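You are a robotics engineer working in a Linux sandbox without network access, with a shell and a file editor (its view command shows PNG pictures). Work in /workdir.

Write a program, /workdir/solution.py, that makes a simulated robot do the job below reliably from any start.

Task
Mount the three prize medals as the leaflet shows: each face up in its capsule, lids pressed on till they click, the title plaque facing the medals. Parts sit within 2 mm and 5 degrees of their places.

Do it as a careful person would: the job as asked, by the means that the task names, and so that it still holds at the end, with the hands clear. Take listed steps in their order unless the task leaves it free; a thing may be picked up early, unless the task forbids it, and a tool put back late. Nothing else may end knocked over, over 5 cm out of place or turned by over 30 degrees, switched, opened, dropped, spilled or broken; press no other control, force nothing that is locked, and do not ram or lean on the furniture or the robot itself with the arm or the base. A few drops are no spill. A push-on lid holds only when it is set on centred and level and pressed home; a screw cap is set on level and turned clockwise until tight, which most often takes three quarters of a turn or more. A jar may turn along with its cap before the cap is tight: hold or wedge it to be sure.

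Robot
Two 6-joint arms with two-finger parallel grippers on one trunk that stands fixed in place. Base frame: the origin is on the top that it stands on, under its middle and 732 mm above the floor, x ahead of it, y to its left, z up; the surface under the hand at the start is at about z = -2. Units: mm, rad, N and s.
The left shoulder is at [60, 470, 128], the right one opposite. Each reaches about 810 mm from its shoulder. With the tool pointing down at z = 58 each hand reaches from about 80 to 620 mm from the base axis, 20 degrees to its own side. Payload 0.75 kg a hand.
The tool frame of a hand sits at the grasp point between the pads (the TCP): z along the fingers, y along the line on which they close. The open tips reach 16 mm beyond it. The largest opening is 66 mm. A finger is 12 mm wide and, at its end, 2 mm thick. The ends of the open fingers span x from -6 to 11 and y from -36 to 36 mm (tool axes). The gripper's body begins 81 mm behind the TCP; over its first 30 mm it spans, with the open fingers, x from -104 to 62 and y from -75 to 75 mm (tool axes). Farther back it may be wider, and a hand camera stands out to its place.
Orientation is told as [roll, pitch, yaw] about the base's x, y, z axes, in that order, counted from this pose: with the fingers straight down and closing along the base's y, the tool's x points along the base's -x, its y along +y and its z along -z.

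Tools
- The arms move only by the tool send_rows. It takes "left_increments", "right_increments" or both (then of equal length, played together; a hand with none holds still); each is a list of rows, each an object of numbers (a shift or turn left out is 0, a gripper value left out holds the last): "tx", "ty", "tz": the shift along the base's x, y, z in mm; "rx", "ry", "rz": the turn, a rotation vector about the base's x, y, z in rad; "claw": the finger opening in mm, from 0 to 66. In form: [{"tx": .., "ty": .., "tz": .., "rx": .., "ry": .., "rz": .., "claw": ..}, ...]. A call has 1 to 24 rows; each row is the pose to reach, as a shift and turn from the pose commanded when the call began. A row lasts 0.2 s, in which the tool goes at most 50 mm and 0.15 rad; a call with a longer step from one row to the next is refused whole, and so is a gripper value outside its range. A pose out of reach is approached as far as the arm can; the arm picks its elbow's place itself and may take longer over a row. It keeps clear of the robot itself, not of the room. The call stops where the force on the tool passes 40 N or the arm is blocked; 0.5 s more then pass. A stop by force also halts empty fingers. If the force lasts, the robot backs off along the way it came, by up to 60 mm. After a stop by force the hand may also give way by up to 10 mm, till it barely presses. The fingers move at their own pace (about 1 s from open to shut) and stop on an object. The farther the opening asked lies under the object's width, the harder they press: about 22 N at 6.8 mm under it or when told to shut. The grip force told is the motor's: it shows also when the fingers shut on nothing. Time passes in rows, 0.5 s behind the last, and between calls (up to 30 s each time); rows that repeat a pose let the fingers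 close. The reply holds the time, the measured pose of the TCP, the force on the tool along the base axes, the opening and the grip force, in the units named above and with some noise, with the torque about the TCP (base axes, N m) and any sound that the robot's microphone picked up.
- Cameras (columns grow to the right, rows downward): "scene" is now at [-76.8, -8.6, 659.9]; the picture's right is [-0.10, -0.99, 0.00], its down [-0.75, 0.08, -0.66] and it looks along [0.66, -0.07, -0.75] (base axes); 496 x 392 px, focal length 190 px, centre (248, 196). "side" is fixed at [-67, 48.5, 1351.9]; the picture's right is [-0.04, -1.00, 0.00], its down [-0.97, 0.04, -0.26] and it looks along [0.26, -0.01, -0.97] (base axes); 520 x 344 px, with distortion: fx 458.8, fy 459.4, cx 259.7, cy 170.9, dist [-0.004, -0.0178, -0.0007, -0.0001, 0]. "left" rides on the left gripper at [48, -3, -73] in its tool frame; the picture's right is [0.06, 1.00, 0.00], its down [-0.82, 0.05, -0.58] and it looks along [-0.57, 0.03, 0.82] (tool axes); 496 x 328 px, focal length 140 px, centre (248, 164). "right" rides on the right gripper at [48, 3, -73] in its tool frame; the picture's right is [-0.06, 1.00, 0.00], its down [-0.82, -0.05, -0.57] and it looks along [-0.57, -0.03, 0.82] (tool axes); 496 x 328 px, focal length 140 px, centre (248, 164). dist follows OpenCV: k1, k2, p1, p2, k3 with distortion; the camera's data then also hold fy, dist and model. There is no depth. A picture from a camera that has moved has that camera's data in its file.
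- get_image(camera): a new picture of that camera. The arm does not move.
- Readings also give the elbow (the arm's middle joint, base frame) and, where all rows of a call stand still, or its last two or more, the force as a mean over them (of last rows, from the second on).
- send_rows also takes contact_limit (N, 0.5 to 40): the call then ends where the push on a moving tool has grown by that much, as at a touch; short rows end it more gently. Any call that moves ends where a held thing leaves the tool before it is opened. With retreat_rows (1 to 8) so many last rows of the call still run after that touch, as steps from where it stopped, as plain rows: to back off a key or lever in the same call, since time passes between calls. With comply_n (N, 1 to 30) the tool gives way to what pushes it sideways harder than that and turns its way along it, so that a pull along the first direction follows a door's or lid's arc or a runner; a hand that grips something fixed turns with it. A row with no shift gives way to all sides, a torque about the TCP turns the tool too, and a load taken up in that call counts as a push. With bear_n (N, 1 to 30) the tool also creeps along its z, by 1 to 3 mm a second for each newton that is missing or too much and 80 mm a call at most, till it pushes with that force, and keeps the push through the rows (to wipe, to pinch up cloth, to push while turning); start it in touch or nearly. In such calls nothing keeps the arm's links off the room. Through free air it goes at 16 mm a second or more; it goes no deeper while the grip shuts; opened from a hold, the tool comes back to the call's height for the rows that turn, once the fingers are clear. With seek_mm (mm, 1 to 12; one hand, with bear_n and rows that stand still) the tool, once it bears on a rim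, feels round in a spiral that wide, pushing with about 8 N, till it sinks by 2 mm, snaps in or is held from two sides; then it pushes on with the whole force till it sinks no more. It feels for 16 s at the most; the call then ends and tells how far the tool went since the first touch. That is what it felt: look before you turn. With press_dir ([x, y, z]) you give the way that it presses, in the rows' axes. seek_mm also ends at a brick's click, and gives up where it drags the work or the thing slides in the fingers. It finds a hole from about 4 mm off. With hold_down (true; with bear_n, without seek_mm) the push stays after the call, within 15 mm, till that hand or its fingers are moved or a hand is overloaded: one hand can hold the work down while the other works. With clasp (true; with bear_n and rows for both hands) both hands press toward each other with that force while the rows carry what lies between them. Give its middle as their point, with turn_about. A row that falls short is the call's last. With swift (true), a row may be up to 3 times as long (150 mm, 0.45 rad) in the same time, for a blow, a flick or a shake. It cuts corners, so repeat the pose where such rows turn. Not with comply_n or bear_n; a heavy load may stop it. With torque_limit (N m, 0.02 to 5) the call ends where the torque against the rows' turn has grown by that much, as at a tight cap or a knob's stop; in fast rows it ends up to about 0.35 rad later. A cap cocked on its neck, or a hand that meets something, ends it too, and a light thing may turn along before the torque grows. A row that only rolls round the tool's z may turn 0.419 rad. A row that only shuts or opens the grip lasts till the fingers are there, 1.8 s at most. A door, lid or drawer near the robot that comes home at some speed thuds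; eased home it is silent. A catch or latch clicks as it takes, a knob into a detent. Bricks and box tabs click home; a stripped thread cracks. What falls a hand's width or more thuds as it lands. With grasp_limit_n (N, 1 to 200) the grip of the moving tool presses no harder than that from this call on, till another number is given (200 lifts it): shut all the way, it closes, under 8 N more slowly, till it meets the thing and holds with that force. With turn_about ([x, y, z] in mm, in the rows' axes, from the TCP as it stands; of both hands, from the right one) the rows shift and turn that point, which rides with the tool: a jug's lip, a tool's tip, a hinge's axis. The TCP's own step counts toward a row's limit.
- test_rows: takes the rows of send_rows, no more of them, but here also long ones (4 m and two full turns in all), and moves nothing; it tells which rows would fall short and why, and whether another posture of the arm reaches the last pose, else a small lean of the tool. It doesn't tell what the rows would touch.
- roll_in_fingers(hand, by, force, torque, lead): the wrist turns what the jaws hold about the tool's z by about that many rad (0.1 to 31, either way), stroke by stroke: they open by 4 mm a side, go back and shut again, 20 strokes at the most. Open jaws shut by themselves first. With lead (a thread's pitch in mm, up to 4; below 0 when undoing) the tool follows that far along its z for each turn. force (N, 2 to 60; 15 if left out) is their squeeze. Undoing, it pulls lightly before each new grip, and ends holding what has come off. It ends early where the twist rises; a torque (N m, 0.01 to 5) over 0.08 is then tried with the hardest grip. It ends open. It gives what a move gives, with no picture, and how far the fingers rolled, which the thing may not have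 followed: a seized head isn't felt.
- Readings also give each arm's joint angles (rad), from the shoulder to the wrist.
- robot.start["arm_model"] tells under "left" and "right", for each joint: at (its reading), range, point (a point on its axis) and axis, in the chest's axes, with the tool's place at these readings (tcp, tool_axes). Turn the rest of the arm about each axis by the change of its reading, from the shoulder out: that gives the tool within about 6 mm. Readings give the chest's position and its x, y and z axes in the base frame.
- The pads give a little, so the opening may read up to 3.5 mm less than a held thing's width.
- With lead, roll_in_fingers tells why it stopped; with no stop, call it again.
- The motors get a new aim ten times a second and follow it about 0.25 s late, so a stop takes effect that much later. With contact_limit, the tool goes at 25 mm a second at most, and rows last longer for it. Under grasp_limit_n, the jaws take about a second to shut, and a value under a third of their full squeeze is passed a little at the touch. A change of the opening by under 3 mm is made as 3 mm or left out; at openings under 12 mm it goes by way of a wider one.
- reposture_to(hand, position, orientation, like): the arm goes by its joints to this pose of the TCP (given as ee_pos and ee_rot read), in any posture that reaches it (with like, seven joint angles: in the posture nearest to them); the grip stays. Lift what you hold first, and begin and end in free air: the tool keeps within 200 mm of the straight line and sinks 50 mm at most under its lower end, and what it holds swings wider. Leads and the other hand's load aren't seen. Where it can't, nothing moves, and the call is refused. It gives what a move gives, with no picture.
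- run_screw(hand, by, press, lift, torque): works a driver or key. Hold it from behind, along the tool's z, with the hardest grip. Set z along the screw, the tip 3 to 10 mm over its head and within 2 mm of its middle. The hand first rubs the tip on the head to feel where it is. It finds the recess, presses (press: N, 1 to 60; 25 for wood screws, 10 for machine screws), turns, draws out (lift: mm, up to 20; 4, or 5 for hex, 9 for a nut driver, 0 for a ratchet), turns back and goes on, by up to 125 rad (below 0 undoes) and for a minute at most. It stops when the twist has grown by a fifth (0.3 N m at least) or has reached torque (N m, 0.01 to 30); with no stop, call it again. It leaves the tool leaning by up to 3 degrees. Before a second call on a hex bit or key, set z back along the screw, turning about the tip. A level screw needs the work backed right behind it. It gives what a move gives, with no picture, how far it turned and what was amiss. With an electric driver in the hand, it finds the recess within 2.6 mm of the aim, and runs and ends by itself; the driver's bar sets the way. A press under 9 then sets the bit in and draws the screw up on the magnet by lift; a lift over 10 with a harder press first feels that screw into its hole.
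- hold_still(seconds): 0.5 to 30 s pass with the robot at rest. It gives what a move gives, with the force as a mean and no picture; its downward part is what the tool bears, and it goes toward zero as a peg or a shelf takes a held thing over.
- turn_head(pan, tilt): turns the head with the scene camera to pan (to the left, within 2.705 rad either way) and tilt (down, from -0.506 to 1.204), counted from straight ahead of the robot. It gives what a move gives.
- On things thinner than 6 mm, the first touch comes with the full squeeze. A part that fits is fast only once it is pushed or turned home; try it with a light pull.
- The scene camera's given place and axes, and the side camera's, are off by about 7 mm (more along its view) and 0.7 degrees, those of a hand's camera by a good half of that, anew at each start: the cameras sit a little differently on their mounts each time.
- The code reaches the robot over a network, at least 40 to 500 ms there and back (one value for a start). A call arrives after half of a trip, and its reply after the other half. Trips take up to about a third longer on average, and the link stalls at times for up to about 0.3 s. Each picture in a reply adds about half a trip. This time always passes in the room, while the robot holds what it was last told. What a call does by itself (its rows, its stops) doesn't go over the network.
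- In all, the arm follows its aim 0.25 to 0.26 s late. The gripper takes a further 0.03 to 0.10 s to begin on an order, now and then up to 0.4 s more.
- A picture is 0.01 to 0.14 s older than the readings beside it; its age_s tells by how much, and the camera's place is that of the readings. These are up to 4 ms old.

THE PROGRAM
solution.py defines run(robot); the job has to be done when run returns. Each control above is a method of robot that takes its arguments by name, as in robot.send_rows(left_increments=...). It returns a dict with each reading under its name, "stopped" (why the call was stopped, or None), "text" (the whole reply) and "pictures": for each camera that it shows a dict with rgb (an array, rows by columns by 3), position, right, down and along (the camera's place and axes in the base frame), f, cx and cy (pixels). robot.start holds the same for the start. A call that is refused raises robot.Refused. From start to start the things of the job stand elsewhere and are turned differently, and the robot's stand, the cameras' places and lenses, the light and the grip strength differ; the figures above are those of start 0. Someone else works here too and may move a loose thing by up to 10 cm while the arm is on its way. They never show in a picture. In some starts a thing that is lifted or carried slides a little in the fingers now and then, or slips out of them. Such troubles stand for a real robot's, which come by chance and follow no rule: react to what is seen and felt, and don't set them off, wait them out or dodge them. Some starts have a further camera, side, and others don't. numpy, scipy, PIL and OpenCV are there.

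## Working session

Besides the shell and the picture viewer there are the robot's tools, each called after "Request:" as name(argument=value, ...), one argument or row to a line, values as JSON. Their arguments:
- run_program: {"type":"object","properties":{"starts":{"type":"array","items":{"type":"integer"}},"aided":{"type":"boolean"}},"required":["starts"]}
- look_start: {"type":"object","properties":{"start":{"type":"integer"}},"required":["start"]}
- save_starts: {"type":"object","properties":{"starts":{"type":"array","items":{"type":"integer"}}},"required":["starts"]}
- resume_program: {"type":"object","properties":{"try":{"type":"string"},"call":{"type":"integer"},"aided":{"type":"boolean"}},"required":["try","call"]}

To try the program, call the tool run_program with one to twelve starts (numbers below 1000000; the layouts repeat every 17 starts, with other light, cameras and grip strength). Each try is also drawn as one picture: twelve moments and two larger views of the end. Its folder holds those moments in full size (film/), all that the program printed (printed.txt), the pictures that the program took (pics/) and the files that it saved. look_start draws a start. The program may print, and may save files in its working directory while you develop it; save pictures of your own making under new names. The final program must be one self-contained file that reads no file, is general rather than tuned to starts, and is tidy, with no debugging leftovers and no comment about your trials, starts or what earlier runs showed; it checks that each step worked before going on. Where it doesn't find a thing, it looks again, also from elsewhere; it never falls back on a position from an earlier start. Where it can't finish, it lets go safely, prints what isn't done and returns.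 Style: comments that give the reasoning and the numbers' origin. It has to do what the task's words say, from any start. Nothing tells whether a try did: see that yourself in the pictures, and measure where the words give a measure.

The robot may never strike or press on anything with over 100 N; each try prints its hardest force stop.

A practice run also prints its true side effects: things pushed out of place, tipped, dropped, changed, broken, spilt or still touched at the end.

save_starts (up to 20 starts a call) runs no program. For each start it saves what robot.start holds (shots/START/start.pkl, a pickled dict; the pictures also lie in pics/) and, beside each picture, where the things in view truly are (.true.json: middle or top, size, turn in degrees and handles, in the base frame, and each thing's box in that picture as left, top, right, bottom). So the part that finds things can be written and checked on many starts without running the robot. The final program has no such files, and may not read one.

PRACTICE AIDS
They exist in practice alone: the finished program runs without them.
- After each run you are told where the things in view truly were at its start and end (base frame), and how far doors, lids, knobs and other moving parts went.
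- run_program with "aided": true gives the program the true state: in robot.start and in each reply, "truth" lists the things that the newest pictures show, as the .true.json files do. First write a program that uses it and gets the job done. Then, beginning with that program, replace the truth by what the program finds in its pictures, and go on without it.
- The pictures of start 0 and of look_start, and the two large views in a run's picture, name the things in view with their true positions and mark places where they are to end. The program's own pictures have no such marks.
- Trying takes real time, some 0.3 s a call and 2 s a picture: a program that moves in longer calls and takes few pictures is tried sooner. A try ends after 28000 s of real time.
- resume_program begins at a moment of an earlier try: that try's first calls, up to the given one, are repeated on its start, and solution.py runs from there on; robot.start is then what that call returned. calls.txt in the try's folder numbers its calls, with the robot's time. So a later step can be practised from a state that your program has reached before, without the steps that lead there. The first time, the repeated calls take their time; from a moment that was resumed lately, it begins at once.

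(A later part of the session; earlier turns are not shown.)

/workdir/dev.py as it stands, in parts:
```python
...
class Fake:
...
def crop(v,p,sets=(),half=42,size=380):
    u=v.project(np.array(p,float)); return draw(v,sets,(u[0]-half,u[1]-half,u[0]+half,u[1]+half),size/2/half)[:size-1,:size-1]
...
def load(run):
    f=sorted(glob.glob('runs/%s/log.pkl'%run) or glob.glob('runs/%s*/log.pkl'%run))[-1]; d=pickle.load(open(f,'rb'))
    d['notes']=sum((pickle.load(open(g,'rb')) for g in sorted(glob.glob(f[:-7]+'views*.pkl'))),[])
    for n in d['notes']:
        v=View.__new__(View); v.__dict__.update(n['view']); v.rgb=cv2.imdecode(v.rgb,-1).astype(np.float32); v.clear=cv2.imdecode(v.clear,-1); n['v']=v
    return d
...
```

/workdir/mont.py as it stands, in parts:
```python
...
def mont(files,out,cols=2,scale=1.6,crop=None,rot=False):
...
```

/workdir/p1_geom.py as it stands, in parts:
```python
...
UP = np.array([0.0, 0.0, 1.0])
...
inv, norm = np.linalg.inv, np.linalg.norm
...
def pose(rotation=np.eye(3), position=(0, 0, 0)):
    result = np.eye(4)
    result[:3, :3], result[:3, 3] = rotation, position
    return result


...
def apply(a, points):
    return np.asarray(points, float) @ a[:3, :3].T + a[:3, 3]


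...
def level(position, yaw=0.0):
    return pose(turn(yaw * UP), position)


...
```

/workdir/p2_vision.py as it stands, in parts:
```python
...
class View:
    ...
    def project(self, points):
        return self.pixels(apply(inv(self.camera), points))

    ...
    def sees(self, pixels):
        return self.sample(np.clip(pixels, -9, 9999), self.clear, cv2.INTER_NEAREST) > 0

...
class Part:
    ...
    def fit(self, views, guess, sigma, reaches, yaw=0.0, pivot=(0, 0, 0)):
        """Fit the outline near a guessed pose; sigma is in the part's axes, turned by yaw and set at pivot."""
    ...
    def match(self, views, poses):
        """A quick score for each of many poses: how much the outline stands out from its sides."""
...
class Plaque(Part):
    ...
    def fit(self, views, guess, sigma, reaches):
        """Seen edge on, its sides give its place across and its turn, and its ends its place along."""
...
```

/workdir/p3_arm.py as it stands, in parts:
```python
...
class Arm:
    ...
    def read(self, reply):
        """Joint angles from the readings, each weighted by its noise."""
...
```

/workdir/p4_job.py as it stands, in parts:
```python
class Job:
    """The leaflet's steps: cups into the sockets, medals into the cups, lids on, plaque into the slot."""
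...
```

```bash
cd /workdir && sed -n 258,412p p4_job.py
```

```text
        tools = [shifted(self.entry(part, *way)[0], -5 * UP) @ grasp for way in ways]
        return min((self.effort(arm, tool, part.width + 6, ignored), *way) for tool, way in zip(tools, ways))

    def plan(self, part, failed):
        """Choose arm, yaw and lean of the grasp, unlike the failed ones, and whether it goes straight to the seat."""
        options = []
        detour = {"medal": 4.0, "plaque": np.inf}.get(part.kind, 1.0)
        if tilt(part.pose) < 0.05 and norm(part.pose[:2, 3] - (-128, 0)) < 110:
            detour += 3  # it lies where both arms reach it already
        for arm in self.arms:
            bearing = arm.bearing(part.pose[:3, 3]) - heading(part.pose)
            yaws = bearing + np.arange(-7, 8) * 0.25 if isinstance(part, Disc) else [-arm.sign * np.pi / 2]
            for lean in (-0.25, 0.0, 0.12, 0.25, 0.37) + (-0.5, 0.6, 0.8, 1.0, 1.15) * bool(tilt(part.pose) > 0.2):
                onward = None
                for yaw in yaws:
                    grasp = self.grasp(part, yaw, lean)
                    cost = self.opening(arm, part, grasp)[0]
                    if cost == np.inf:
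                        continue
                    cost += sum(other is arm and norm(gap(tool, part.pose @ grasp)[3:]) < 0.3 for other, tool in failed)
                    if onward is None or part.kind == "medal":
                        onward = self.best_entry(arm, part, grasp, yaw)[0]
                    options += [(cost + onward + (lean / 0.45) ** 2, arm, yaw, lean, True),
                                (cost + detour + 0.2 + (lean / 0.9) ** 2, arm, yaw, lean, False)]
        for cost, arm, yaw, lean, direct in sorted(options, key=lambda option: option[0]):
            if cost < 15 and arm.keeps_clear(part.pose @ self.grasp(part, yaw, lean)):
                note('PLAN', part.name, cost, arm.side, 'yaw', (yaw + heading(part.pose)) * 57.3, 'lean', lean, 'direct', direct)  #D
                return arm, yaw, lean, direct
        raise Hopeless("neither hand can take it")

    # ---- Handling ----

    def call(self, arm):
        """Only one arm is over the board at a time."""
        for other in self.arms:
            if other is not arm:
                other.park()

    def pick(self, arm, part, yaw, lean):
        grasp, planned = self.grasp(part, yaw, lean), part.pose
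        self.call(arm)
        arm.rise(self.TRAVEL_Z)
        target = part.pose @ grasp
        arm.move(shifted(target, (self.TRAVEL_Z - apply(target, TIPS)[2]) * UP), claw=66)
        first = self.look(arm)
        self.measure(part, [first], 4, (8, 4, 2, 2))
        over = self.OVERLAP[part.kind] + 4  # the tips are 4 mm over the part here
        arm.move(shifted(part.pose @ grasp, (over + 8) * UP), claw=self.opening(arm, part, grasp)[1], speed=22)
        arm.trim[:] = 0
        arm.settle(shifted(part.pose @ grasp, over * UP), 8, 1.0)
        grazing = lean > 0.7  # the closest view tells most, unless the hand leans so far that it shows the part edge on
        self.measure(part, [first] * grazing + [self.look(arm)], 2, (6, 4, 2, 2))
        change = gap(planned, part.pose)
        if norm(change[:3]) > 12 or norm(change[3:]) > 0.25:
            raise Trouble("it lies otherwise than planned")
        depth = 0.6 if part.kind == "medal" else 1.2
        for attempt in range(8):
            arm.settle(part.pose @ grasp, over + 4, 0.6)
            view = self.look(arm)
            fit = part.fit([view], part.pose, (1.5, 1.5, 0.3, 0.005, 0.005, part.LOOSE[3] / 3), (3, 2, 2))
            if fit.share > 0.4:
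                part.pose = fit.pose
            elif not grazing:
                raise Trouble("it does not show between the fingers")
            error = apply(inv(part.pose) @ view.tool, TIPS) - apply(grasp, TIPS)
            note('  pre', fit.x[:3], fit.share, 'err', error, 'miss', arm.miss * 1e3, 'trim', arm.trim * 1e3)  #D
            keep('pre', view, rim(part, part.pose, view))  #D
            if error[2] > 1 and arm.force[2] > 6.5:  # friction alone reads up to 4 N after a descent
                raise Trouble("a finger lands on something")
            slack = 1 + attempt / 6
            if abs(error[2]) < depth * slack and norm(error[:2]) < 1.5 * slack:
                break
        else:
            raise Trouble("the hand does not come to rest round it")
        arm.part, arm.held, arm.grip_yaw, part.handled = part, inv(grasp), yaw, True
        arm.grip(0, 200 if part.kind in ("medal", "plaque") else self.GRIP)
        note('  grip', arm.width, 'jump', gap(view.tool, arm.tool())[:3])  #D
        free = gap(arm.held, inv(arm.tool()) @ part.pose) * (1, 0, 1, 0, 1, 0)  # the pads set the other three
        arm.held = pose(turn(free[3:]) @ arm.held[:3, :3], arm.held[:3, 3] + free[:3])
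        self.check_hold(arm)
        arm.move(shifted(arm.tool(), 25 * UP), speed=12)
        self.measure_held(arm)

    def carry(self, arm, target):
        """To 14 mm over the target, and no higher on the way than needed: a part that slips falls less far."""
        part, start = arm.part, arm.tool()
        hulls = [part.hull(tool @ arm.held) for tool in (start, target)]
        sweep = np.vstack([hulls[0] + (hulls[1] - hulls[0]) * share for share in np.linspace(0, 1, 60)])
        height = self.relief(sweep, [part]).max() + 12
        lifts = [max(height - hull[:, 2].min(), least) for hull, least in zip(hulls, (0, 14))]
        arm.move(shifted(start, lifts[0] * UP), shifted(target, lifts[1] * UP), shifted(target, 14 * UP), speed=24)
        self.measure_held(arm)

    def release(self, arm):
        """Open a little, with the weight off the tips, and leave straight up."""
        part = arm.part
        arm.grip(min(66, part.width + 6), ease=0.5)
        arm.part = None
        self.touched()
        arm.move(shifted(arm.tool(), 14 * UP), speed=8)
        arm.move(shifted(arm.tool(), max(self.TRAVEL_Z - apply(arm.tool(), TIPS)[2], 15) * UP), claw=66)

    def put_down(self, arm):
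        """Lay the part on the table before the board, where both arms reach it."""
        part = arm.part
        other = self.arms[arm is self.arms[0]]
        axis = arm.held[:3, 2]
        lean = np.clip(np.arctan2(-axis[0], -axis[2]), -0.15, 0.45)
        options = []
        for y in range(-100, 101, 25):
            place = np.array([-128.0, y, TABLE_Z])
            if self.relief(place + np.vstack([ring(12) * r for r in (10, 28, 44)]), [part]).max() > TABLE_Z:
                continue
            tool = hand(place + UP * part.height, arm.bearing(place), lean)
            onward = self.effort(other, hand(place + UP * part.height, other.bearing(place), 0.1), 66, [part])
            options.append((self.effort(arm, tool, 66, [part]) + min(onward, 5) + abs(y) / 1000, tool))
        if not options:
            raise Trouble("there is no room to put it down")
        target = min(options, key=lambda option: option[0])[1]

        def clearance(tool):
            return part.hull(tool @ arm.held)[:, 2].min() - TABLE_Z

        self.carry(arm, shifted(target, -clearance(target) * UP))
        arm.move(shifted(target, (4 - clearance(target)) * UP), speed=12)
        self.measure_held(arm)
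        arm.sink(clearance(arm.tool()) + 1.5)
        placed = arm.tool() @ arm.held
        self.release(arm)
        part.pose = level(np.r_[placed[:2, 3], TABLE_Z], heading(placed))
        self.measure(part, [self.look(arm)], 4, (8, 4, 2, 2))

    def hover(self, arm, goal, held, height, limits=(0.8, 0.8, 0.06, 9)):
        """Bring a pose that rides on the hand to rest over the goal, so that sinking takes it there.

        limits are the errors in x, y, lean and yaw that will do. Returns the way left down.
        """
        arm.trim[:] = 0
        for attempt in range(9):
            line = arm.sink_line(goal[:3, 3])
            arm.settle(shifted(goal, -height * line) @ inv(held), 8, max(0.8 / (attempt + 1), 0.25))
            view = self.look(arm)
            error = gap(goal, view.tool @ held)
            left = error[2]
            error[:3] += line * left
            if arm.part: keep('hover', view, rim(arm.part, view.tool @ held, view)); note('  hover', error[:2], left, error[3:] * 57.3, *versus(self, arm.part, view.tool @ held), view.info)  #D
            miss = norm(error[[0, 1, 3, 4, 5]] / np.repeat(limits, (1, 1, 2, 1)))
            if miss < 1 + attempt / 10 and abs(left - height) < 3:
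                return left
        raise Trouble("the hand does not come to rest over the seat")

    def insert(self, arm):
        """Set the held part into its seat and let go of it."""
        part = arm.part
        seat, mouth = self.seat(part)
```

```bash
cd /workdir && cat p2_vision.py
```

```text
# Weights on log R, G, B that rise across an edge toward the named side. Differences
# of logarithms do not depend on exposure or colour cast.
BLUE, GREEN, YELLOW, GOLD = (-0.5, -0.5, 1.0), (-1.0, 1.0, 0.0), (0.1, 1.0, -1.0), (1.0, 0.0, -0.7)
LIGHT, DIM, DARK, RED = (0.3, 0.2, 0.5), (-0.3, -0.2, -0.5), (-0.3, -0.4, -0.3), (0.9, -0.6, 0.0)


class View:
    """A picture, and its camera's pose in the frame in which things are sought."""

    def __init__(self, picture):
        self.rgb = picture["rgb"].astype(np.float32)
        self.f = picture["f"]
        self.centre = np.array([picture["cx"], picture["cy"]]) - 0.5
        axes = np.array([picture["right"], picture["down"], picture["along"]]).T
        self.camera = pose(turn(turn_vector(axes)), picture["position"])
        self.clear = np.zeros(self.rgb.shape[:2], np.uint8)
        self.clear[3:-3, 3:-3] = 1

    def pixels(self, points):
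        """Pixels of points that are given in the camera's frame."""
        return self.centre + self.f * points[..., :2] / np.maximum(points[..., 2:], 1.0)

    def project(self, points):
        return self.pixels(apply(inv(self.camera), points))

    def sample(self, pixels, image=None, order=1):
        image = self.rgb if image is None else image
        grid = pixels.reshape(len(pixels), -1, 2).astype(np.float32)
        values = cv2.remap(image, grid, None, order, borderMode=cv2.BORDER_REPLICATE)
        return values.reshape(pixels.shape[:-1] + image.shape[2:])

    def sees(self, pixels):
        return self.sample(np.clip(pixels, -9, 9999), self.clear, cv2.INTER_NEAREST) > 0

    def hide(self, pixels, margin=3):
        """Mark the convex hull of these pixels as covered."""
        hull = cv2.convexHull(np.clip(pixels, -3000, 3000).round().astype(np.int32))
        cv2.fillConvexPoly(self.clear, hull, 0)
        cv2.polylines(self.clear, [hull], True, 0, 2 * margin)

    def find_edges(self, pixels, normals, signals, reach):
        """Offset along each normal of the best rising edge within reach, and its strength."""
        steps = np.arange(-reach - 3, reach + 3.01, 0.25)
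        colours = self.sample(pixels[:, None] + normals[:, None] * steps[:, None], order=cv2.INTER_CUBIC)
        slope = gaussian_filter1d(colours, 2.5, axis=1, order=1) * 4
        rise = (slope / (gaussian_filter1d(np.maximum(colours, 0), 6, axis=1) + 10) * signals[:, None]).sum(2)
        peaks = np.zeros_like(rise)
        peaks[:, 1:-1] = (rise[:, 1:-1] > rise[:, :-2]) & (rise[:, 1:-1] >= rise[:, 2:])
        score = rise * peaks * np.maximum(1 - 0.6 * (steps / reach) ** 2, 0) * (abs(steps) <= reach)
        best, rows = np.clip(score.argmax(1), 8, len(steps) - 9), np.arange(len(pixels))
        # The log signal picks the edge but leans to its darker side. The centre of the
        # plain colour slope within two pixels does not.
        window = best[:, None] + np.arange(-8, 9)
        change = np.maximum((slope[rows[:, None], window] * slope[rows, best][:, None]).sum(2), 0)
        change = np.maximum(change - 0.4 * change.max(1, keepdims=True), 0) + 1e-9
        return (steps[window] * change).sum(1) / change.sum(1), np.maximum(score[rows, best], 0)


# An outline is an array with a row for each point: position, tangent and the signal
# that is higher on the tangent's left, as seen from the camera.
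def line(a, b, signal, count):
    a, b = np.array(a, float), np.array(b, float)
    along = (np.arange(count)[:, None] + 0.5) / count
    return np.hstack([a + (b - a) * along, np.tile(np.r_[unit(b - a), signal], (count, 1))])


def ring(count):
    angles = np.arange(count) * 2 * np.pi / count
    return np.c_[np.cos(angles), np.sin(angles), np.zeros(count)]


def rectangle(x0, x1, y0, y1, near_z, far_z, eye, signal, counts):
    """A block's outline: at near_z where its side faces the eye, else at far_z."""
    corners = np.array([(x0, y0, 0), (x1, y0, 0), (x1, y1, 0), (x0, y1, 0)], float)
    rows = np.vstack([line(a, b, signal, count)
                      for a, b, count in zip(corners, np.roll(corners, -1, 0), counts * 2)])
    rows[:, 2] = np.where(((eye - rows[:, :3]) * np.cross(rows[:, 3:6], UP)).sum(1) > 0, near_z, far_z)
    return rows


def circle(centre, radius, near_z, far_z, eye, signal, count=48):
    """A cylinder's outline: at near_z where its outside faces the eye, else at far_z."""
    out = ring(count)
    points = np.r_[centre, 0] + radius * out
    points[:, 2] = np.where(((eye - points) * out).sum(1) > 0, near_z, far_z)
    return np.hstack([points, np.cross(UP, out), np.tile(signal, (count, 1))])


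class Fit:
    """Gauss-Newton fit of outlines to the edges in pictures.

    Each term is (view, outline, place): outline(eye) gives the rows as seen from the
    eye, place(x) their pose in the camera's frame for the parameters x. prior is the
    covariance of x about zero, and reaches are the shrinking search widths in pixels.
    """

    SIGMA = 0.5  # px; neighbouring points share their errors, so over twice the scatter
    WEAKEST = 0.025  # an edge's least rise in log intensity per pixel

    def __init__(self, terms, prior, reaches, start=0.0):
        self.x, self.covariance = np.zeros(len(prior)) + start, prior
        information = inv(prior)
        for reach in reaches:
            rows = [self.linearise(*term, reach) for term in terms]
            jacobian, offset, strength = (np.concatenate(column) for column in zip(*rows))
            found, step = strength > self.WEAKEST, np.zeros(len(self.x))
            for width in np.array([1, 0.5, 0.25, 0.25]) * max(reach, 2.4):
                weight = found / (1 + ((offset - jacobian @ step) / width) ** 2) ** 2
                weighted = jacobian.T * weight / max(self.SIGMA, reach / 5) ** 2
                self.covariance = inv(information + weighted @ jacobian)
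                step = self.covariance @ (weighted @ offset - information @ self.x)
            self.x = self.x + step
        good = found & (abs(offset - jacobian @ step) < 0.8)
        self.good = np.split(good, np.cumsum([len(row[1]) for row in rows])[:-1])
        self.hits, self.share = int(good.sum()), good.sum() / max(len(good), 12)
        self.strength = float((np.minimum(strength, 0.2) * good).sum() / max(len(good), 12))

    def linearise(self, view, outline, place, reach):
        placed = place(self.x)
        rows = outline(inv(placed)[:3, 3])
        points = apply(placed, rows[:, :3])
        visible = view.sees(view.pixels(points)) & (points[:, 2] > 15)
        if not visible.any():
            return np.zeros((0, len(self.x))), np.zeros(0), np.zeros(0)
        rows = rows[visible]
        pixels = view.pixels(points[visible])
        tangents = unit(view.pixels(apply(placed, rows[:, :3] + 0.1 * rows[:, 3:6])) - pixels)
        normals = np.c_[tangents[:, 1], -tangents[:, 0]]
        jacobian = [((view.pixels(apply(place(self.x + d), rows[:, :3])) - pixels) * normals).sum(1)
                    for d in np.eye(len(self.x)) * 1e-5]
        return (np.array(jacobian).T * 1e5, *view.find_edges(pixels, normals, rows[:, 6:], reach))


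# Sizes in mm, in the stand's frame: its origin lies on the board under the stand's
# middle, x points to the slot, y to the left. They were measured from close pictures.
BOARD, STAND = (-79.0, 168.5, -309.0, 309.0), (-50.0, 50.0, -118.0, 118.0)
FELT, SLOT_FRAME = (-46.3, 27.3, -114.5, 114.5), (32.0, 45.6, -48.8, 48.8)
TABLE_Z, PEG_Z, FLOOR_Z, FELT_Z, SLOT_Z = -14.0, 9.0, 16.0, 21.3, 26.0
SOCKETS = {"small": (-10.4, 76.0), "large": (-10.4, 0.0), "medium": (-10.4, -78.0)}
SOCKET_RADII = {"small": 19.6, "large": 26.6, "medium": 23.1}
SLOT, PEGS, PEG_RADIUS = (38.8, 0.0), ((110.0, -90.0, 0), (110.0, 0.0, 0), (110.0, 95.0, 0)), 7.5
FOAM = 11.7  # from a cup's underside to the foam that its medal lies on


def inside(box, points):
    return (points[..., 0] > box[0]) & (points[..., 0] < box[1]) & (points[..., 1] > box[2]) & (points[..., 1] < box[3])


def ground(points):
    """The height of table, board or stand under the points."""
    return np.select([inside(box, points) for box in (SLOT_FRAME, FELT, STAND, BOARD)],
                     [SLOT_Z, FELT_Z, FLOOR_Z, 0.0], TABLE_Z)


def stand_outline(eye):
    sockets = [circle(SOCKETS[size], SOCKET_RADII[size], FELT_Z, FLOOR_Z, eye, -np.array(BLUE), 36)
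               for size in SOCKETS]
    return np.vstack([rectangle(*FELT, FLOOR_Z, FELT_Z, eye, BLUE, (16, 38))] + sockets)


def crisp_outline(eye):
    """The stand's outline without the felt's sides where they face the eye: shadow and slot blur their foot."""
    rows = stand_outline(eye)
    facing = ((eye - rows[:, :3]) * np.cross(rows[:, 3:6], UP)).sum(1)
    limit = np.where(rows[:, 0] == FELT[1], 0.0, 0.2 * (eye[2] - FELT_Z))
    return rows[(facing < limit) | (rows[:, 8] < 0)]


def board_outline(eye):
    return rectangle(*BOARD, 0, 0, eye, GREEN, (16, 40))


def finger_outline(width):
    """Outer edge, end and inner edge of both fingers in the tool's frame."""
    edges = [((13.5, 12.65, -10), (8.42, 2.74, 14), 14), ((7.5, 0, 15.5), (-1, 0, 15.5), 7),
             ((-1.98, 0.04, 14), (-10.88, 2.57, -10), 14)]
    rows = []
    for a, b, count in edges:
        a, b = np.add(a, (0, width / 2, 0)), np.add(b, (0, width / 2, 0))
        rows += [line(a, b, DARK, count), line(b * (1, -1, 1), a * (1, -1, 1), DARK, count)]
    return np.vstack(rows)


def find_stand(view):
    """The stand's pose in the base frame from the scene camera, and the share of edges found."""
    def place(x):
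        return pose(turn((0, 0, x[3])), x[:3] + (300, 0, 10))

    terms = [(view, outline, lambda x: inv(view.camera) @ place(x)) for outline in (stand_outline, board_outline)]
    fits = [Fit(terms, np.diag([300, 300, 8, 0.3]) ** 2, (10, 6, 4, 2), (x, y, 0, 0))
            for x in range(-120, 121, 40) for y in range(-200, 201, 50)]
    best = max(fits, key=lambda fit: fit.hits)
    return place(best.x), best.share


class Part:
    """Something to be mounted. Its pose is that of the middle of its underside."""

    def __init__(self, kind, size, radius, height):
        self.kind, self.size, self.name = kind, size, f"{size} {kind}"
        self.radius, self.height = radius, height
        self.pose, self.missed_at = None, []
        self.handled = self.fell = self.seated = False  # fell: it has left the fingers and was not seen since

    def fit(self, views, guess, sigma, reaches, yaw=0.0, pivot=(0, 0, 0)):
        """Fit the outline near a guessed pose; sigma is in the part's axes, turned by yaw and set at pivot."""
        terms = [(view, self.outline, lambda x, seen=inv(view.camera) @ guess: seen @ nudge(x)) for view in views]
        spread = np.kron(np.eye(2), turn(yaw * UP)) * sigma
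        spread[:3, 3:] = np.cross(pivot, spread[3:, 3:].T).T
        fit = Fit(terms, spread @ spread.T, reaches)
        fit.pose = guess @ nudge(fit.x)
        return fit

    def match(self, views, poses):
        """A quick score for each of many poses: how much the outline stands out from its sides."""
        total, weights = np.zeros(len(poses)), np.full(len(poses), 0.15)
        for view in views:
            distance = norm(poses[:, :3, 3] - view.camera[:3, 3], axis=1)
            image = np.log(view.rgb + 10) @ np.float32(self.signal)
            for chunk in np.array_split(np.arange(len(poses)), len(poses) // 4000 + 1):
                chunk = chunk[view.sees(view.project(poses[chunk, :3, 3])) & (distance[chunk] < 420)]
                if not len(chunk):
                    continue
                seen = (inv(view.camera) @ poses[chunk]).astype(np.float32)
                eyes = -np.einsum("nij,ni->nj", seen[:, :3, :3], seen[:, :3, 3])
                on, off = self.probes(eyes)
                pixels = [view.pixels(points @ seen[:, :3, :3].transpose(0, 2, 1) + seen[:, None, :3, 3])
                          for points in on + off]
                values = [view.sample(p, image) for p in pixels]
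                contrast = np.min(values[:len(on)], 0) - np.max(values[len(on):], 0)
                weight = view.sees(pixels[-1]) * (250 / distance[chunk, None]) ** 2 / contrast.shape[1]
                total[chunk] += (np.clip(contrast, -0.1, 0.2) * weight).sum(1)
                weights[chunk] += weight.sum(1)
        return total / weights


class Disc(Part):
    """A cup, a medal, a lid, or the closed capsule that they make."""

    RADII = {"small": 19.0, "medium": 22.5, "large": 26.0}
    # What each kind adds to that radius, and its height.
    SHAPES = {"cup": (0.0, 17.0), "lid": (3.0, 9.0), "medal": (-3.0, 5.0), "capsule": (3.0, 19.5)}
    # The edges that show: distance inside the radius, height on the near and on the
    # far side, and what lies inside. Cups and lids are clear but for a light band.
    EDGES = {"cup": [(2.55, 15.9, 11.2, DIM), (0.2, 11.2, 16.8, LIGHT)],
             "lid": [(2.8, 5.5, 0.5, DIM), (-0.1, 0.7, 5.3, LIGHT)],
             "medal": [(-0.1, 3.5, 3.4, RED)],
             "capsule": [(5.5, 13.5, 14.2, DIM), (0.15, 10.5, 16.7, LIGHT)]}
    LOOSE = (1.5, 0.09, 0.09, 0.001)  # sigma of height, lean and turn at rest; a circle does not show its turn

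    def __init__(self, kind, size):
        super().__init__(kind, size, self.RADII[size] + self.SHAPES[kind][0], self.SHAPES[kind][1])
        self.edges, self.signal = self.EDGES[kind], self.EDGES[kind][-1][3]
        self.width = 2 * self.radius

    def outline(self, eye):
        return np.vstack([circle((0, 0), self.radius - inset, near, far, eye, signal)
                          for inset, near, far, signal in self.edges])

    def hull(self, placed):
        return apply(placed, np.vstack([ring(16) * self.radius + UP * z for z in (0, self.height)]))

    def distance(self, points):
        """How far points in the part's frame lie beside it."""
        return norm(points[..., :2], axis=-1) - self.radius

    def in_fingers(self, view, placed, yaw, pivot):
        """The pose of the held part, or None. It can slide along the pads, and pivot between them when touched."""
        if unit(apply(inv(placed), view.camera[:3, 3]))[2] < 0.4:  # seen nearly edge on, its rings merge
            return None
        firm, loose = (1.5, 0.3, 0.7, 0.004, 0.008, 0.004), (4, 0.3, 2.5, 0.006, 0.15, 0.004)
        fits = [self.fit([view], placed, sigma, reaches, yaw, pivot)
                for sigma, reaches in ((firm, (3, 2, 2)), (loose, (4, 3, 2, 2)), (loose, (10, 6, 3, 2, 2)))]
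        fit = max(fits, key=lambda fit: fit.share + 0.08 * (fit is fits[0]))
        return fit.pose if fit.share > 0.5 else None

    def probes(self, eyes):
        """Points on the light band or the medal's face, and points beside it."""
        out = ring(24).astype(np.float32)
        facing = (eyes @ out.T > self.radius)[..., None]
        edges = [out * (self.radius - inset) + np.where(facing, near, far) * UP for inset, near, far, _ in self.edges]
        if len(edges) == 1:
            return [edges[0] - 2.5 * out, edges[0] - 9 * out], [edges[0] + 2.5 * out]
        return [(edges[0] + edges[1]) / 2], [edges[0] - 3 * out, edges[1] + 3 * out]

    def resting(self, places, support):
        """How the part would lie at each place: flat, or leaning on the edge or peg that it overlaps."""
        heights = support(places[:, None] + ring(48) * self.radius)
        high, low = heights.max(1), heights.min(1)
        borne = heights >= high[:, None] - 6
        overhang, uphill, slope = self.radius * np.cos(np.pi * borne.mean(1)), borne @ ring(48), 0.0
        for peg in PEGS:
            beyond = norm(peg - places, axis=1) - PEG_RADIUS
            near = beyond < self.radius - 2
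            overhang[near], uphill[near], high[near] = beyond[near], peg - places[near], PEG_Z
        for _ in range(4):
            slope = np.where(overhang > 0, np.arctan2(high - low, overhang + self.radius * np.cos(slope)), 0)
        poses = np.tile(np.eye(4), (len(places), 1, 1))
        poses[:, :3, :3] = Rotation.from_rotvec(np.cross(unit(uphill), UP) * slope[:, None]).as_matrix()
        poses[:, :3, 3] = places + UP * np.where(slope > 0, low + self.radius * np.sin(slope), high)[:, None]
        if self.kind == "medal":  # an empty socket looks like a medal
            return poses[np.min([norm(places[:, :2] - socket, axis=1) for socket in SOCKETS.values()], 0) > 14]
        return poses if self.kind == "lid" else np.vstack([poses, [level((*SOCKETS[self.size], FLOOR_Z))]])


class Plaque(Part):
    """The title plaque, upright. Its text faces along its -x."""

    HALF = np.array([2.0, 44.4, 16.0])
    EDGE_ON = 18.0  # mm from its plane, within which a camera makes out only its top face
    END = 43.7  # where the top face seems to end, its edges being rounded
    LOOSE = (0.3, 0.004, 0.01, 0.03)  # it stands on something level

    def __init__(self):
        super().__init__("plaque", "title", self.HALF[1], 2 * self.HALF[2])
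        self.signal, self.width = YELLOW, 2 * self.HALF[0]

    def outline(self, eye):
        """The edges between a face that the eye sees and one that it does not."""
        if abs(eye[0]) < self.EDGE_ON:
            return np.vstack([line(self.HALF * (s, -s, 2), self.HALF * (s, s, 2), GOLD, 16) for s in (1, -1)])
        middle, rows = self.HALF[2] * UP, []
        for a, b in itertools.combinations(self.hull(np.eye(4)) - middle, 2):
            faces = np.flatnonzero(a == b)
            if len(faces) == 2 and ((eye - middle)[faces] / a[faces] > 1).sum() == 1:
                a, b = (a, b) if np.cross(a, b) @ (eye - middle) > 0 else (b, a)
                a, b = a + 0.8 * unit(b - a), b - 0.8 * unit(b - a)  # the corners are rounded
                rows.append(line(a + middle, b + middle, YELLOW, int(norm(b - a) / 5) + 6))
        return np.vstack(rows)

    def ends(self, view, placed):
        """Where the gold ends on the line along the top face, by the step between the 5 mm on either side."""
        along = np.arange(-80, 80.1, 0.25)
        pixels = view.project(apply(placed, along[:, None] * (0, 1, 0) + self.height * UP))
        step = np.convolve(np.log(view.sample(pixels) + 10) @ GOLD, np.repeat((1, 0, -1), (20, 1, 20)) / 20, "same")
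        step *= abs(abs(along) - self.END) < 25
        ends = [(-side * step * (side * along > 0)).argmax() for side in (-1, 1)]
        return along[ends] if abs(step[ends]).min() > 0.15 else None

    def fit(self, views, guess, sigma, reaches):
        """Seen edge on, its sides give its place across and its turn, and its ends its place along."""
        fit = super().fit(views, guess, sigma, reaches)
        if len(views) == 1 and abs(apply(inv(fit.pose), views[0].camera[:3, 3])[0]) < self.EDGE_ON:
            ends = self.ends(views[0], fit.pose)
            if ends is not None and abs(ends[1] - ends[0] - 2 * self.END) < 7:
                fit.pose = fit.pose @ pose(position=(0, ends.mean(), 0))
            else:
                fit.share = 0
        return fit

    def in_fingers(self, view, placed, yaw, pivot):
        """Slide and pivot the held plaque till its ends lie on the rays along which they are seen."""
        true = np.array([-self.END, self.END])
        for _ in range(3):
            ends, eye = self.ends(view, placed), apply(inv(placed), view.camera[:3, 3])
            if ends is None:
                return None
            lever = pivot[2] - self.height - true * (eye[1] - ends) / (eye[2] - self.height)
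            slide, angle = np.linalg.solve(np.c_[(1, 1), lever], ends - true)
            placed = placed @ pose(turn((angle, 0, 0)), pivot + (0, slide, 0)) @ pose(position=-pivot)
        return placed

    def hull(self, placed):
        return apply(placed, np.array(list(itertools.product((-1, 1), (-1, 1), (0, 2)))) * self.HALF)

    def distance(self, points):
        return norm(np.maximum(abs(points[..., :2]) - self.HALF[:2], 0), axis=-1)

    def probes(self, eyes):
        """Points on the top face, and points over it and beyond its ends."""
        on = [(0, y, 31) for y in np.linspace(-41, 41, 8)] + [(0, y, 31) for y in (-42, -40, 40, 42)]
        out = [(0, 0, 14)] * 8 + [(0, y, 0) for y in (-8, -8, 8, 8)]
        return [np.float32(on)], [np.float32(on) + np.float32(out)]

    def resting(self, places, support):
        """Upright on board or table, away from their edges, which have its colour."""
        heights = support(places[:, None] + ring(8) * 12)
        places = (places + heights[:, :1] * UP)[(np.ptp(heights, axis=1) == 0) & (heights[:, 0] <= 0)]
        poses = np.vstack([np.tile(pose(turn((0, 0, yaw))), (len(places), 1, 1)) for yaw in (-0.1, 0, 0.1)])
        poses[:, :3, 3] = np.tile(places, (3, 1))
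        return poses


def fine_detail(image):
    return cv2.GaussianBlur(image, None, 0.8) - cv2.GaussianBlur(image, None, 3)


def engraving(size):
    """A medal's engraving at each whole degree of turn, 40 px to its radius, with its top (+x) up.

    As close pictures show it: dots 12 degrees apart at 0.78 of the radius but for a
    gap at the top, and a word at 0.47 of the radius over the middle and under it.
    """
    face = np.zeros((400, 400), np.float32)
    for angle in np.radians(np.arange(30, 331, 12)):
        cv2.circle(face, (round(199.5 + 156 * np.sin(angle)), round(199.5 - 156 * np.cos(angle))), 9, 1, -1)
    rank, height = {"large": ("FIRST", 38), "medium": ("SECOND", 28), "small": ("THIRD", 34)}[size]
    for word, row, width, height in ((rank, 106, 154, height), ("FAIR", 295, 126, 38)):
        text = cv2.putText(np.zeros((80, 400), np.uint8), word, (5, 60), cv2.FONT_HERSHEY_TRIPLEX, 2, 255, 5)
        x, y, w, h = cv2.boundingRect(text)
        face[row - height // 2:row + height // 2, 200 - width // 2:200 + width // 2] = (
            cv2.resize(text[y:y + h, x:x + w], (width, height)) / 255)
    face = fine_detail(cv2.resize(face, (80, 80), interpolation=cv2.INTER_AREA))
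    face *= np.hypot(*np.mgrid[-39.5:40, -39.5:40]) < 34
    faces = np.array([cv2.warpAffine(face, cv2.getRotationMatrix2D((39.5, 39.5), degrees, 1), (80, 80),
                                     flags=cv2.INTER_CUBIC).ravel() for degrees in range(360)])
    return unit(faces - faces.mean(0))  # what is the same at every turn tells nothing


def turn_scores(view, medal):
    """How well a dark engraving matches a level medal at each whole degree of turn, within 4 px of its place."""
    grid = np.mgrid[43.5:-44:-1, 43.5:-44:-1, 0:1].reshape(3, 88, 88).transpose(1, 2, 0) * medal.radius / 40
    pixels = view.project(grid + medal.pose[:3, 3] + medal.height * UP)
    image = fine_detail(np.log(np.maximum(view.sample(pixels, order=cv2.INTER_CUBIC).sum(2), 0) + 30))
    image = np.tanh(image / (3 * image[24:64, 24:64].std() + 1e-3)) * view.sees(pixels) / 20  # tames the glints
    windows = np.lib.stride_tricks.sliding_window_view(image, (80, 80)).reshape(-1, 6400)
    return (-windows @ engraving(medal.size).T).max(0)
```

```bash
cd /workdir && cat dev.py sh.py t4.py f.sh; ./f.sh 026_start146 0 34 | cut -c1-220; ./f.sh 026_start146 370 410 | cut -c1-200 | head -40; ls runs/026_start146 | head -20
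```

```text
import pickle,glob,sys
for f in ('p1_geom.py','p2_vision.py'): exec(open(f).read())
from mont import mont
from scipy.optimize import least_squares
np.set_printoptions(precision=2,suppress=True,linewidth=170)
TAB=pickle.load(open('tab.pkl','rb'))
def rpose(r,h): return pose(Rotation.from_euler('xyz',r[h+'_ee_rot']).as_matrix()@DOWN,r[h+'_ee_pos'])
def layout(f): return TAB[int(f.split('start')[1].split('/')[0])%17]
def standpose(T):
    m=np.array([T[k+' prize medal']['centre'] for k in('gold','silver','bronze')]); p=np.array(T['title plaque']['centre'])
    yaw=np.radians(T['title plaque']['yaw']+90); R=turn([0,0,yaw])
    return pose(R,m.mean(0)-R@[110,5/3,11.4])
def draw(view,sets,box=None,k=3):
    im=view.rgb.astype(np.uint8); x0,y0,x1,y1=box or (0,0,496,328)
    im=cv2.warpAffine(im,np.array([[k,0,(-x0+.5)*k-.5],[0,k,(-y0+.5)*k-.5]],float),(int((x1-x0)*k),int((y1-y0)*k)),flags=cv2.INTER_CUBIC)
    for uv,c in zip(sets,[(255,255,0),(0,255,255),(255,0,255),(255,0,0)]*9):
        for u in uv:
            if abs(u).max()<2e3: cv2.circle(im,tuple(np.round(((u-[x0,y0]+.5)*k-.5)*16).astype(int).tolist()),14,c,-1,cv2.LINE_AA,4)
    return im
exec(open('p3_arm.py').read())
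class Fake:
    def __init__(s,start): s.start=start
def loadcal():
    O={}
    for k,V in pickle.load(open('cal.pkl','rb')).items():
        O[k]=[]
        for d in V:
            v=View.__new__(View); v.__dict__.update(d); v.rgb=v.rgb.astype(np.float32); O[k].append(v)
    return O
def crop(v,p,sets=(),half=42,size=380):
    u=v.project(np.array(p,float)); return draw(v,sets,(u[0]-half,u[1]-half,u[0]+half,u[1]+half),size/2/half)[:size-1,:size-1]
def rect(v,o,a,b,na,nb,k=8,grid=10):
    A,B=np.meshgrid(np.arange(na*k)/k,np.arange(nb*k)/k); P=np.array(o)+A[...,None]*np.array(a)+B[...,None]*np.array(b)
    return np.clip(v.sample(v.project(P),order=cv2.INTER_CUBIC),0,255)
def load(run):
    f=sorted(glob.glob('runs/%s/log.pkl'%run) or glob.glob('runs/%s*/log.pkl'%run))[-1]; d=pickle.load(open(f,'rb'))
    d['notes']=sum((pickle.load(open(g,'rb')) for g in sorted(glob.glob(f[:-7]+'views*.pkl'))),[])
    for n in d['notes']:
        v=View.__new__(View); v.__dict__.update(n['view']); v.rgb=cv2.imdecode(v.rgb,-1).astype(np.float32); v.clear=cv2.imdecode(v.clear,-1); n['v']=v
    return d
def note(*a): print(*['%.2f' % x if isinstance(x, float) else x for x in a])
def keep(*a,**k): pass
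def rim(part, placed, view): return apply(placed, part.outline(apply(inv(placed), view.camera[:3, 3]))[:, :3])
def versus(job,part,placed=None): return [(part.pose if placed is None else placed)[:3,3]]
exec(open('p4_job.py').read())
def tname(p): return 'title plaque' if p.kind=='plaque' else dict(small='bronze',medium='silver',large='gold')[p.size]+' prize medal' if p.kind=='medal' else f'{p.size} capsule {p.kind}'.replace('capsule capsule', 'capsule cup')
def mkpart(name): return Plaque() if 'plaque' in name else Disc(*name.split()[::-1])
def true_pos(n,part,P): return apply(inv(n['S']),n['truth'][tname(part)]['centre'])-P[:3,2]*(8.5 if part.kind == 'capsule' else part.height / 2)
import json
def pics(run,cam):
    return [dict(json.load(open(f[:-3]+'json')),rgb=cv2.imread(f)[...,::-1]) for f in sorted(glob.glob('runs/%s/pics/*%s.png'%(run,cam)))]
def calviews(run,side):
    d=pickle.load(open('runs/%s/log.pkl'%run,'rb')); arm=Arm(Fake(d['start']),side)
    arm.base=inv(find_stand(View(pics(run,'scene')[1]))[0]); V=[]; q=arm.rest
    for p in pics(run,side)[1:6]:
        v=View(p); v.q=q=arm.model.inverse(v.camera@inv(arm.nominal_mount),q); v.width=66; V.append(v)
    return arm,V
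# python3 sh.py RUN tagfilter [n0 n1 [box [scale]]] : montage of kept views
exec(open('dev.py').read())
d=load(sys.argv[1]); ims=[]
N=[n for n in d['notes'] if sys.argv[2]=='.' or any(t in n['tag'] for t in sys.argv[2].split(','))]
if len(sys.argv)>3: N=[n for n in N if int(sys.argv[3])<=n['n']<=int(sys.argv[4])]
box=eval(sys.argv[5]) if len(sys.argv)>5 else (168,70,328,200); k=400/(box[2]-box[0])*(float(sys.argv[6]) if len(sys.argv)>6 else 1)
for n in N[:12]:
    im=draw(n['v'],n['sets'],box,k); cv2.putText(im,'%d %s'%(n['n'],n['tag']),(20,12),0,.4,(255,255,255)); ims.append(im)
mont(ims,'v/a.png',min(len(ims),max(1,int(1610/ims[0].shape[1]))),1)
exec(open('dev.py').read())
import time
for r in sys.argv[1:]:
    d=load(r); J=Job(Fake(d['start'])); V=[n['v'] for n in d['notes'] if n['tag']=='survey']; n=[n for n in d['notes'] if n['S'] is not None][0]
    got=[]; note=lambda *a:got.append(a); t0=time.time()
    J.find(V,[p for p in J.parts if p.kind!='capsule'],.18)
    n0=[m for m in d['notes'] if m['tag']=='survey'][0]; n0['S']=n['S']
    print(r,'%.0fs'%(time.time()-t0),*['%s%s %.2f/%.1f'%(p.size[0],p.kind[0],[g[2] for g in got if g[1]==p.name][0],norm(p.pose[:3,3]-true_pos(n0,p,p.pose))) if p.pose is not None else 'MISSING '+p.name for p in J.parts if p.kind!='capsule'])
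# ./f.sh 020_start5 from to [exclude]
awk -v a=$2 -v b=$3 '$1>=a && $1<=b' runs/$1/notes.txt | grep -vE "free fit|hover|face|!! send|${4:-zzz}" | sed -E "s/\[\(.*//; s/ +/ /g; s/\[ /[/g; s/miss.*//; s/Trouble\('//; s/the arm stopped: stopped in//" | cut -c1-135 | uniq; echo
3 stand 0.92
13 left mount 0.89 [-1.5 0.9 0.5]
13 left [-0.6 -0.5 -0.1 1.9 1.1 0.7] [-1.8 -0.1 -0. ] [
24 right mount 0.91 [3.5 2. -1.8]
24 right [0. -0.4 -0.4 1.5 0.9 -0.9] [-2. -0.1 0. ] [
24 found large cup 0.36 0.93 at [-45.4 165.2 1.9] t0.8 TRUE [-45.6 164.8 -0.1] t0
24 found small cup 0.36 0.90 at [-1.2 305.4 0.3] t3.4 TRUE [-2.5 306.8 -0.1] t0
24 found small medal 0.35 0.95 at [110.4 -0.1 7.2] t1.8 TRUE [109.7 0. 8.9] t0 y0
24 found large medal 0.34 1.00 at [110.1 -90.2 7.6] t1.3 TRUE [110.4 -90. 8.9] t0 y0
24 found small lid 0.33 0.92 at [94.6 -187.7 3.7] t2.1 TRUE [97.6 -188.6 -0.1] t0
24 found medium medal 0.30 1.00 at [110.1 95.3 7.4] t1.5 TRUE [110.1 95.1 8.9] t0 y0
24 found medium cup 0.28 0.83 at [70.4 323.1 -1.6] t23.3 TRUE [71.2 325.3 -6.4] t22
24 found large lid 0.25 0.81 at [-32.1 -298.4 2.9] t0.7 TRUE [-31.3 -299.1 -0.1] t0
24 found medium lid 0.20 0.72 at [-82.4 -179.8 -0.8] t26.8 TRUE [-82.1 -180.3 -1.6] t30
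24 PLAN large cup 0.03 left yaw -59.76 lean 0.00 direct True
27 measure 1.00 96 at [-44.7 165.3 -0.2] t0.0 TRUE [-45.5 164.8 -0.1] t0 
30 measure 0.99 95 at [-45. 164.7 -0.2] t0.0 TRUE [-45.5 164.8 -0.1] t0 
32 pre [-0. -0.2 -0.2] 0.95 err [-1. 1.1 0.3] 
34 pre [0. -0.1 -0. ] 0.96 err [0.4 -0.7 -0.2] 

398 HOPELESS title plaque Hopeless('it is not to be found')
401 verify 0.97 [-0.2 -0.5 -0.5] at [-10.6 -0.5 15.5] t0.6 TRUE [-10.5 -0.7 15.9] t0 
403 verify 0.96 [-0.6 1.8 -0.6] at [-11. 77.8 15.4] t2.0 TRUE [-10.7 76.7 15.9] t0 
405 verify 0.77 [-0.8 -0.2 0.1] at [-11.2 -78.2 16.1] t1.6 TRUE [-11.2 -77.9 15.9] t0 
406 END real 770.58 cpu 43.69

calls.txt
film
film.png
log.pkl
notes.txt
pics
printed.txt
solution.py
views00.pkl
views01.pkl
```

```bash
cd /workdir && cat > x3.py <<'E'
exec(open('dev.py').read())
d=load(sys.argv[1]); J=Job(Fake(d['start'])); P=J.parts[-1]
N=[n for n in d['notes'] if n['tag'] in('survey','search')]
n=[n for n in d['notes'] if n['S'] is not None][0]; S=n['S']
T=[m for m in d['notes'] if 'title plaque' in m['truth']][0]['truth']['title plaque']; print(T)
c=apply(inv(S),T['centre']); print(c)
P.pose=level(c-16*UP)
ims=[]
for m in N:
    v=m['v']
    if v.sees(v.project(c[None]))[0] and norm(v.camera[:3,3]-c)<300:
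        f=P.fit([v],P.pose,(4,4,*P.LOOSE),(3,2,2))
        print(m['n'],m['tag'],v.camera[:3,3]-c,'match',P.match([v],P.pose[None]),'share',f.share,f.strength,f.x[:3])
        im=crop(v,c,[],60,380); ims.append(im)
mont(ims[:12],'v/a.png',4,1)
E
python3 x3.py 026_start146
```

```text
{'name': 'title plaque', 'centre': [387.0, 300.0, 29.0], 'size': [89.0, 4.0, 32.0], 'yaw': -88.0, 'tilt': 0, 'foot_top_z': [13.0, 45.0]}
[132.45 215.33  15.4 ]
24 survey [-136.13  -56.56  171.53] match [0.] share 0.4782608695652174 0.050582733309535756 [-0.82 -0.88 -0.02]
24 survey [-128.9  -115.94  163.3 ] match [0.02] share 0.6341463414634146 0.052597038972748915 [-1.08 -0.97 -0.11]
24 survey [-122.25   11.64  251.86] match [0.14] share 0.6707317073170732 0.044137591252624474 [-0.12 -0.7  -0.04]
24 survey [-27.49  17.32 251.4 ] match [0.06] share 0.43902439024390244 0.051685380353965006 [ 2.34 -0.29  0.04]
362 search [-120.8    -9.69  244.63] match [0.14] share 0.6097560975609756 0.04645622722129302 [ 0.11 -0.77 -0.03]
364 search [-26.2   -3.51 244.88] match [0.11] share 0.4634146341463415 0.04724214375784646 [3.34 1.71 0.03]
390 search [ -65.73 -110.13  194.4 ] match [0.17] share 0.5975609756097561 0.06242189342823578 [-0.86 -0.42 -0.06]
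392 search [-26.66  60.33 206.52] match [0.12] share 0.47560975609756095 0.048484313862741484 [ 0.3  -1.57  0.  ]
```

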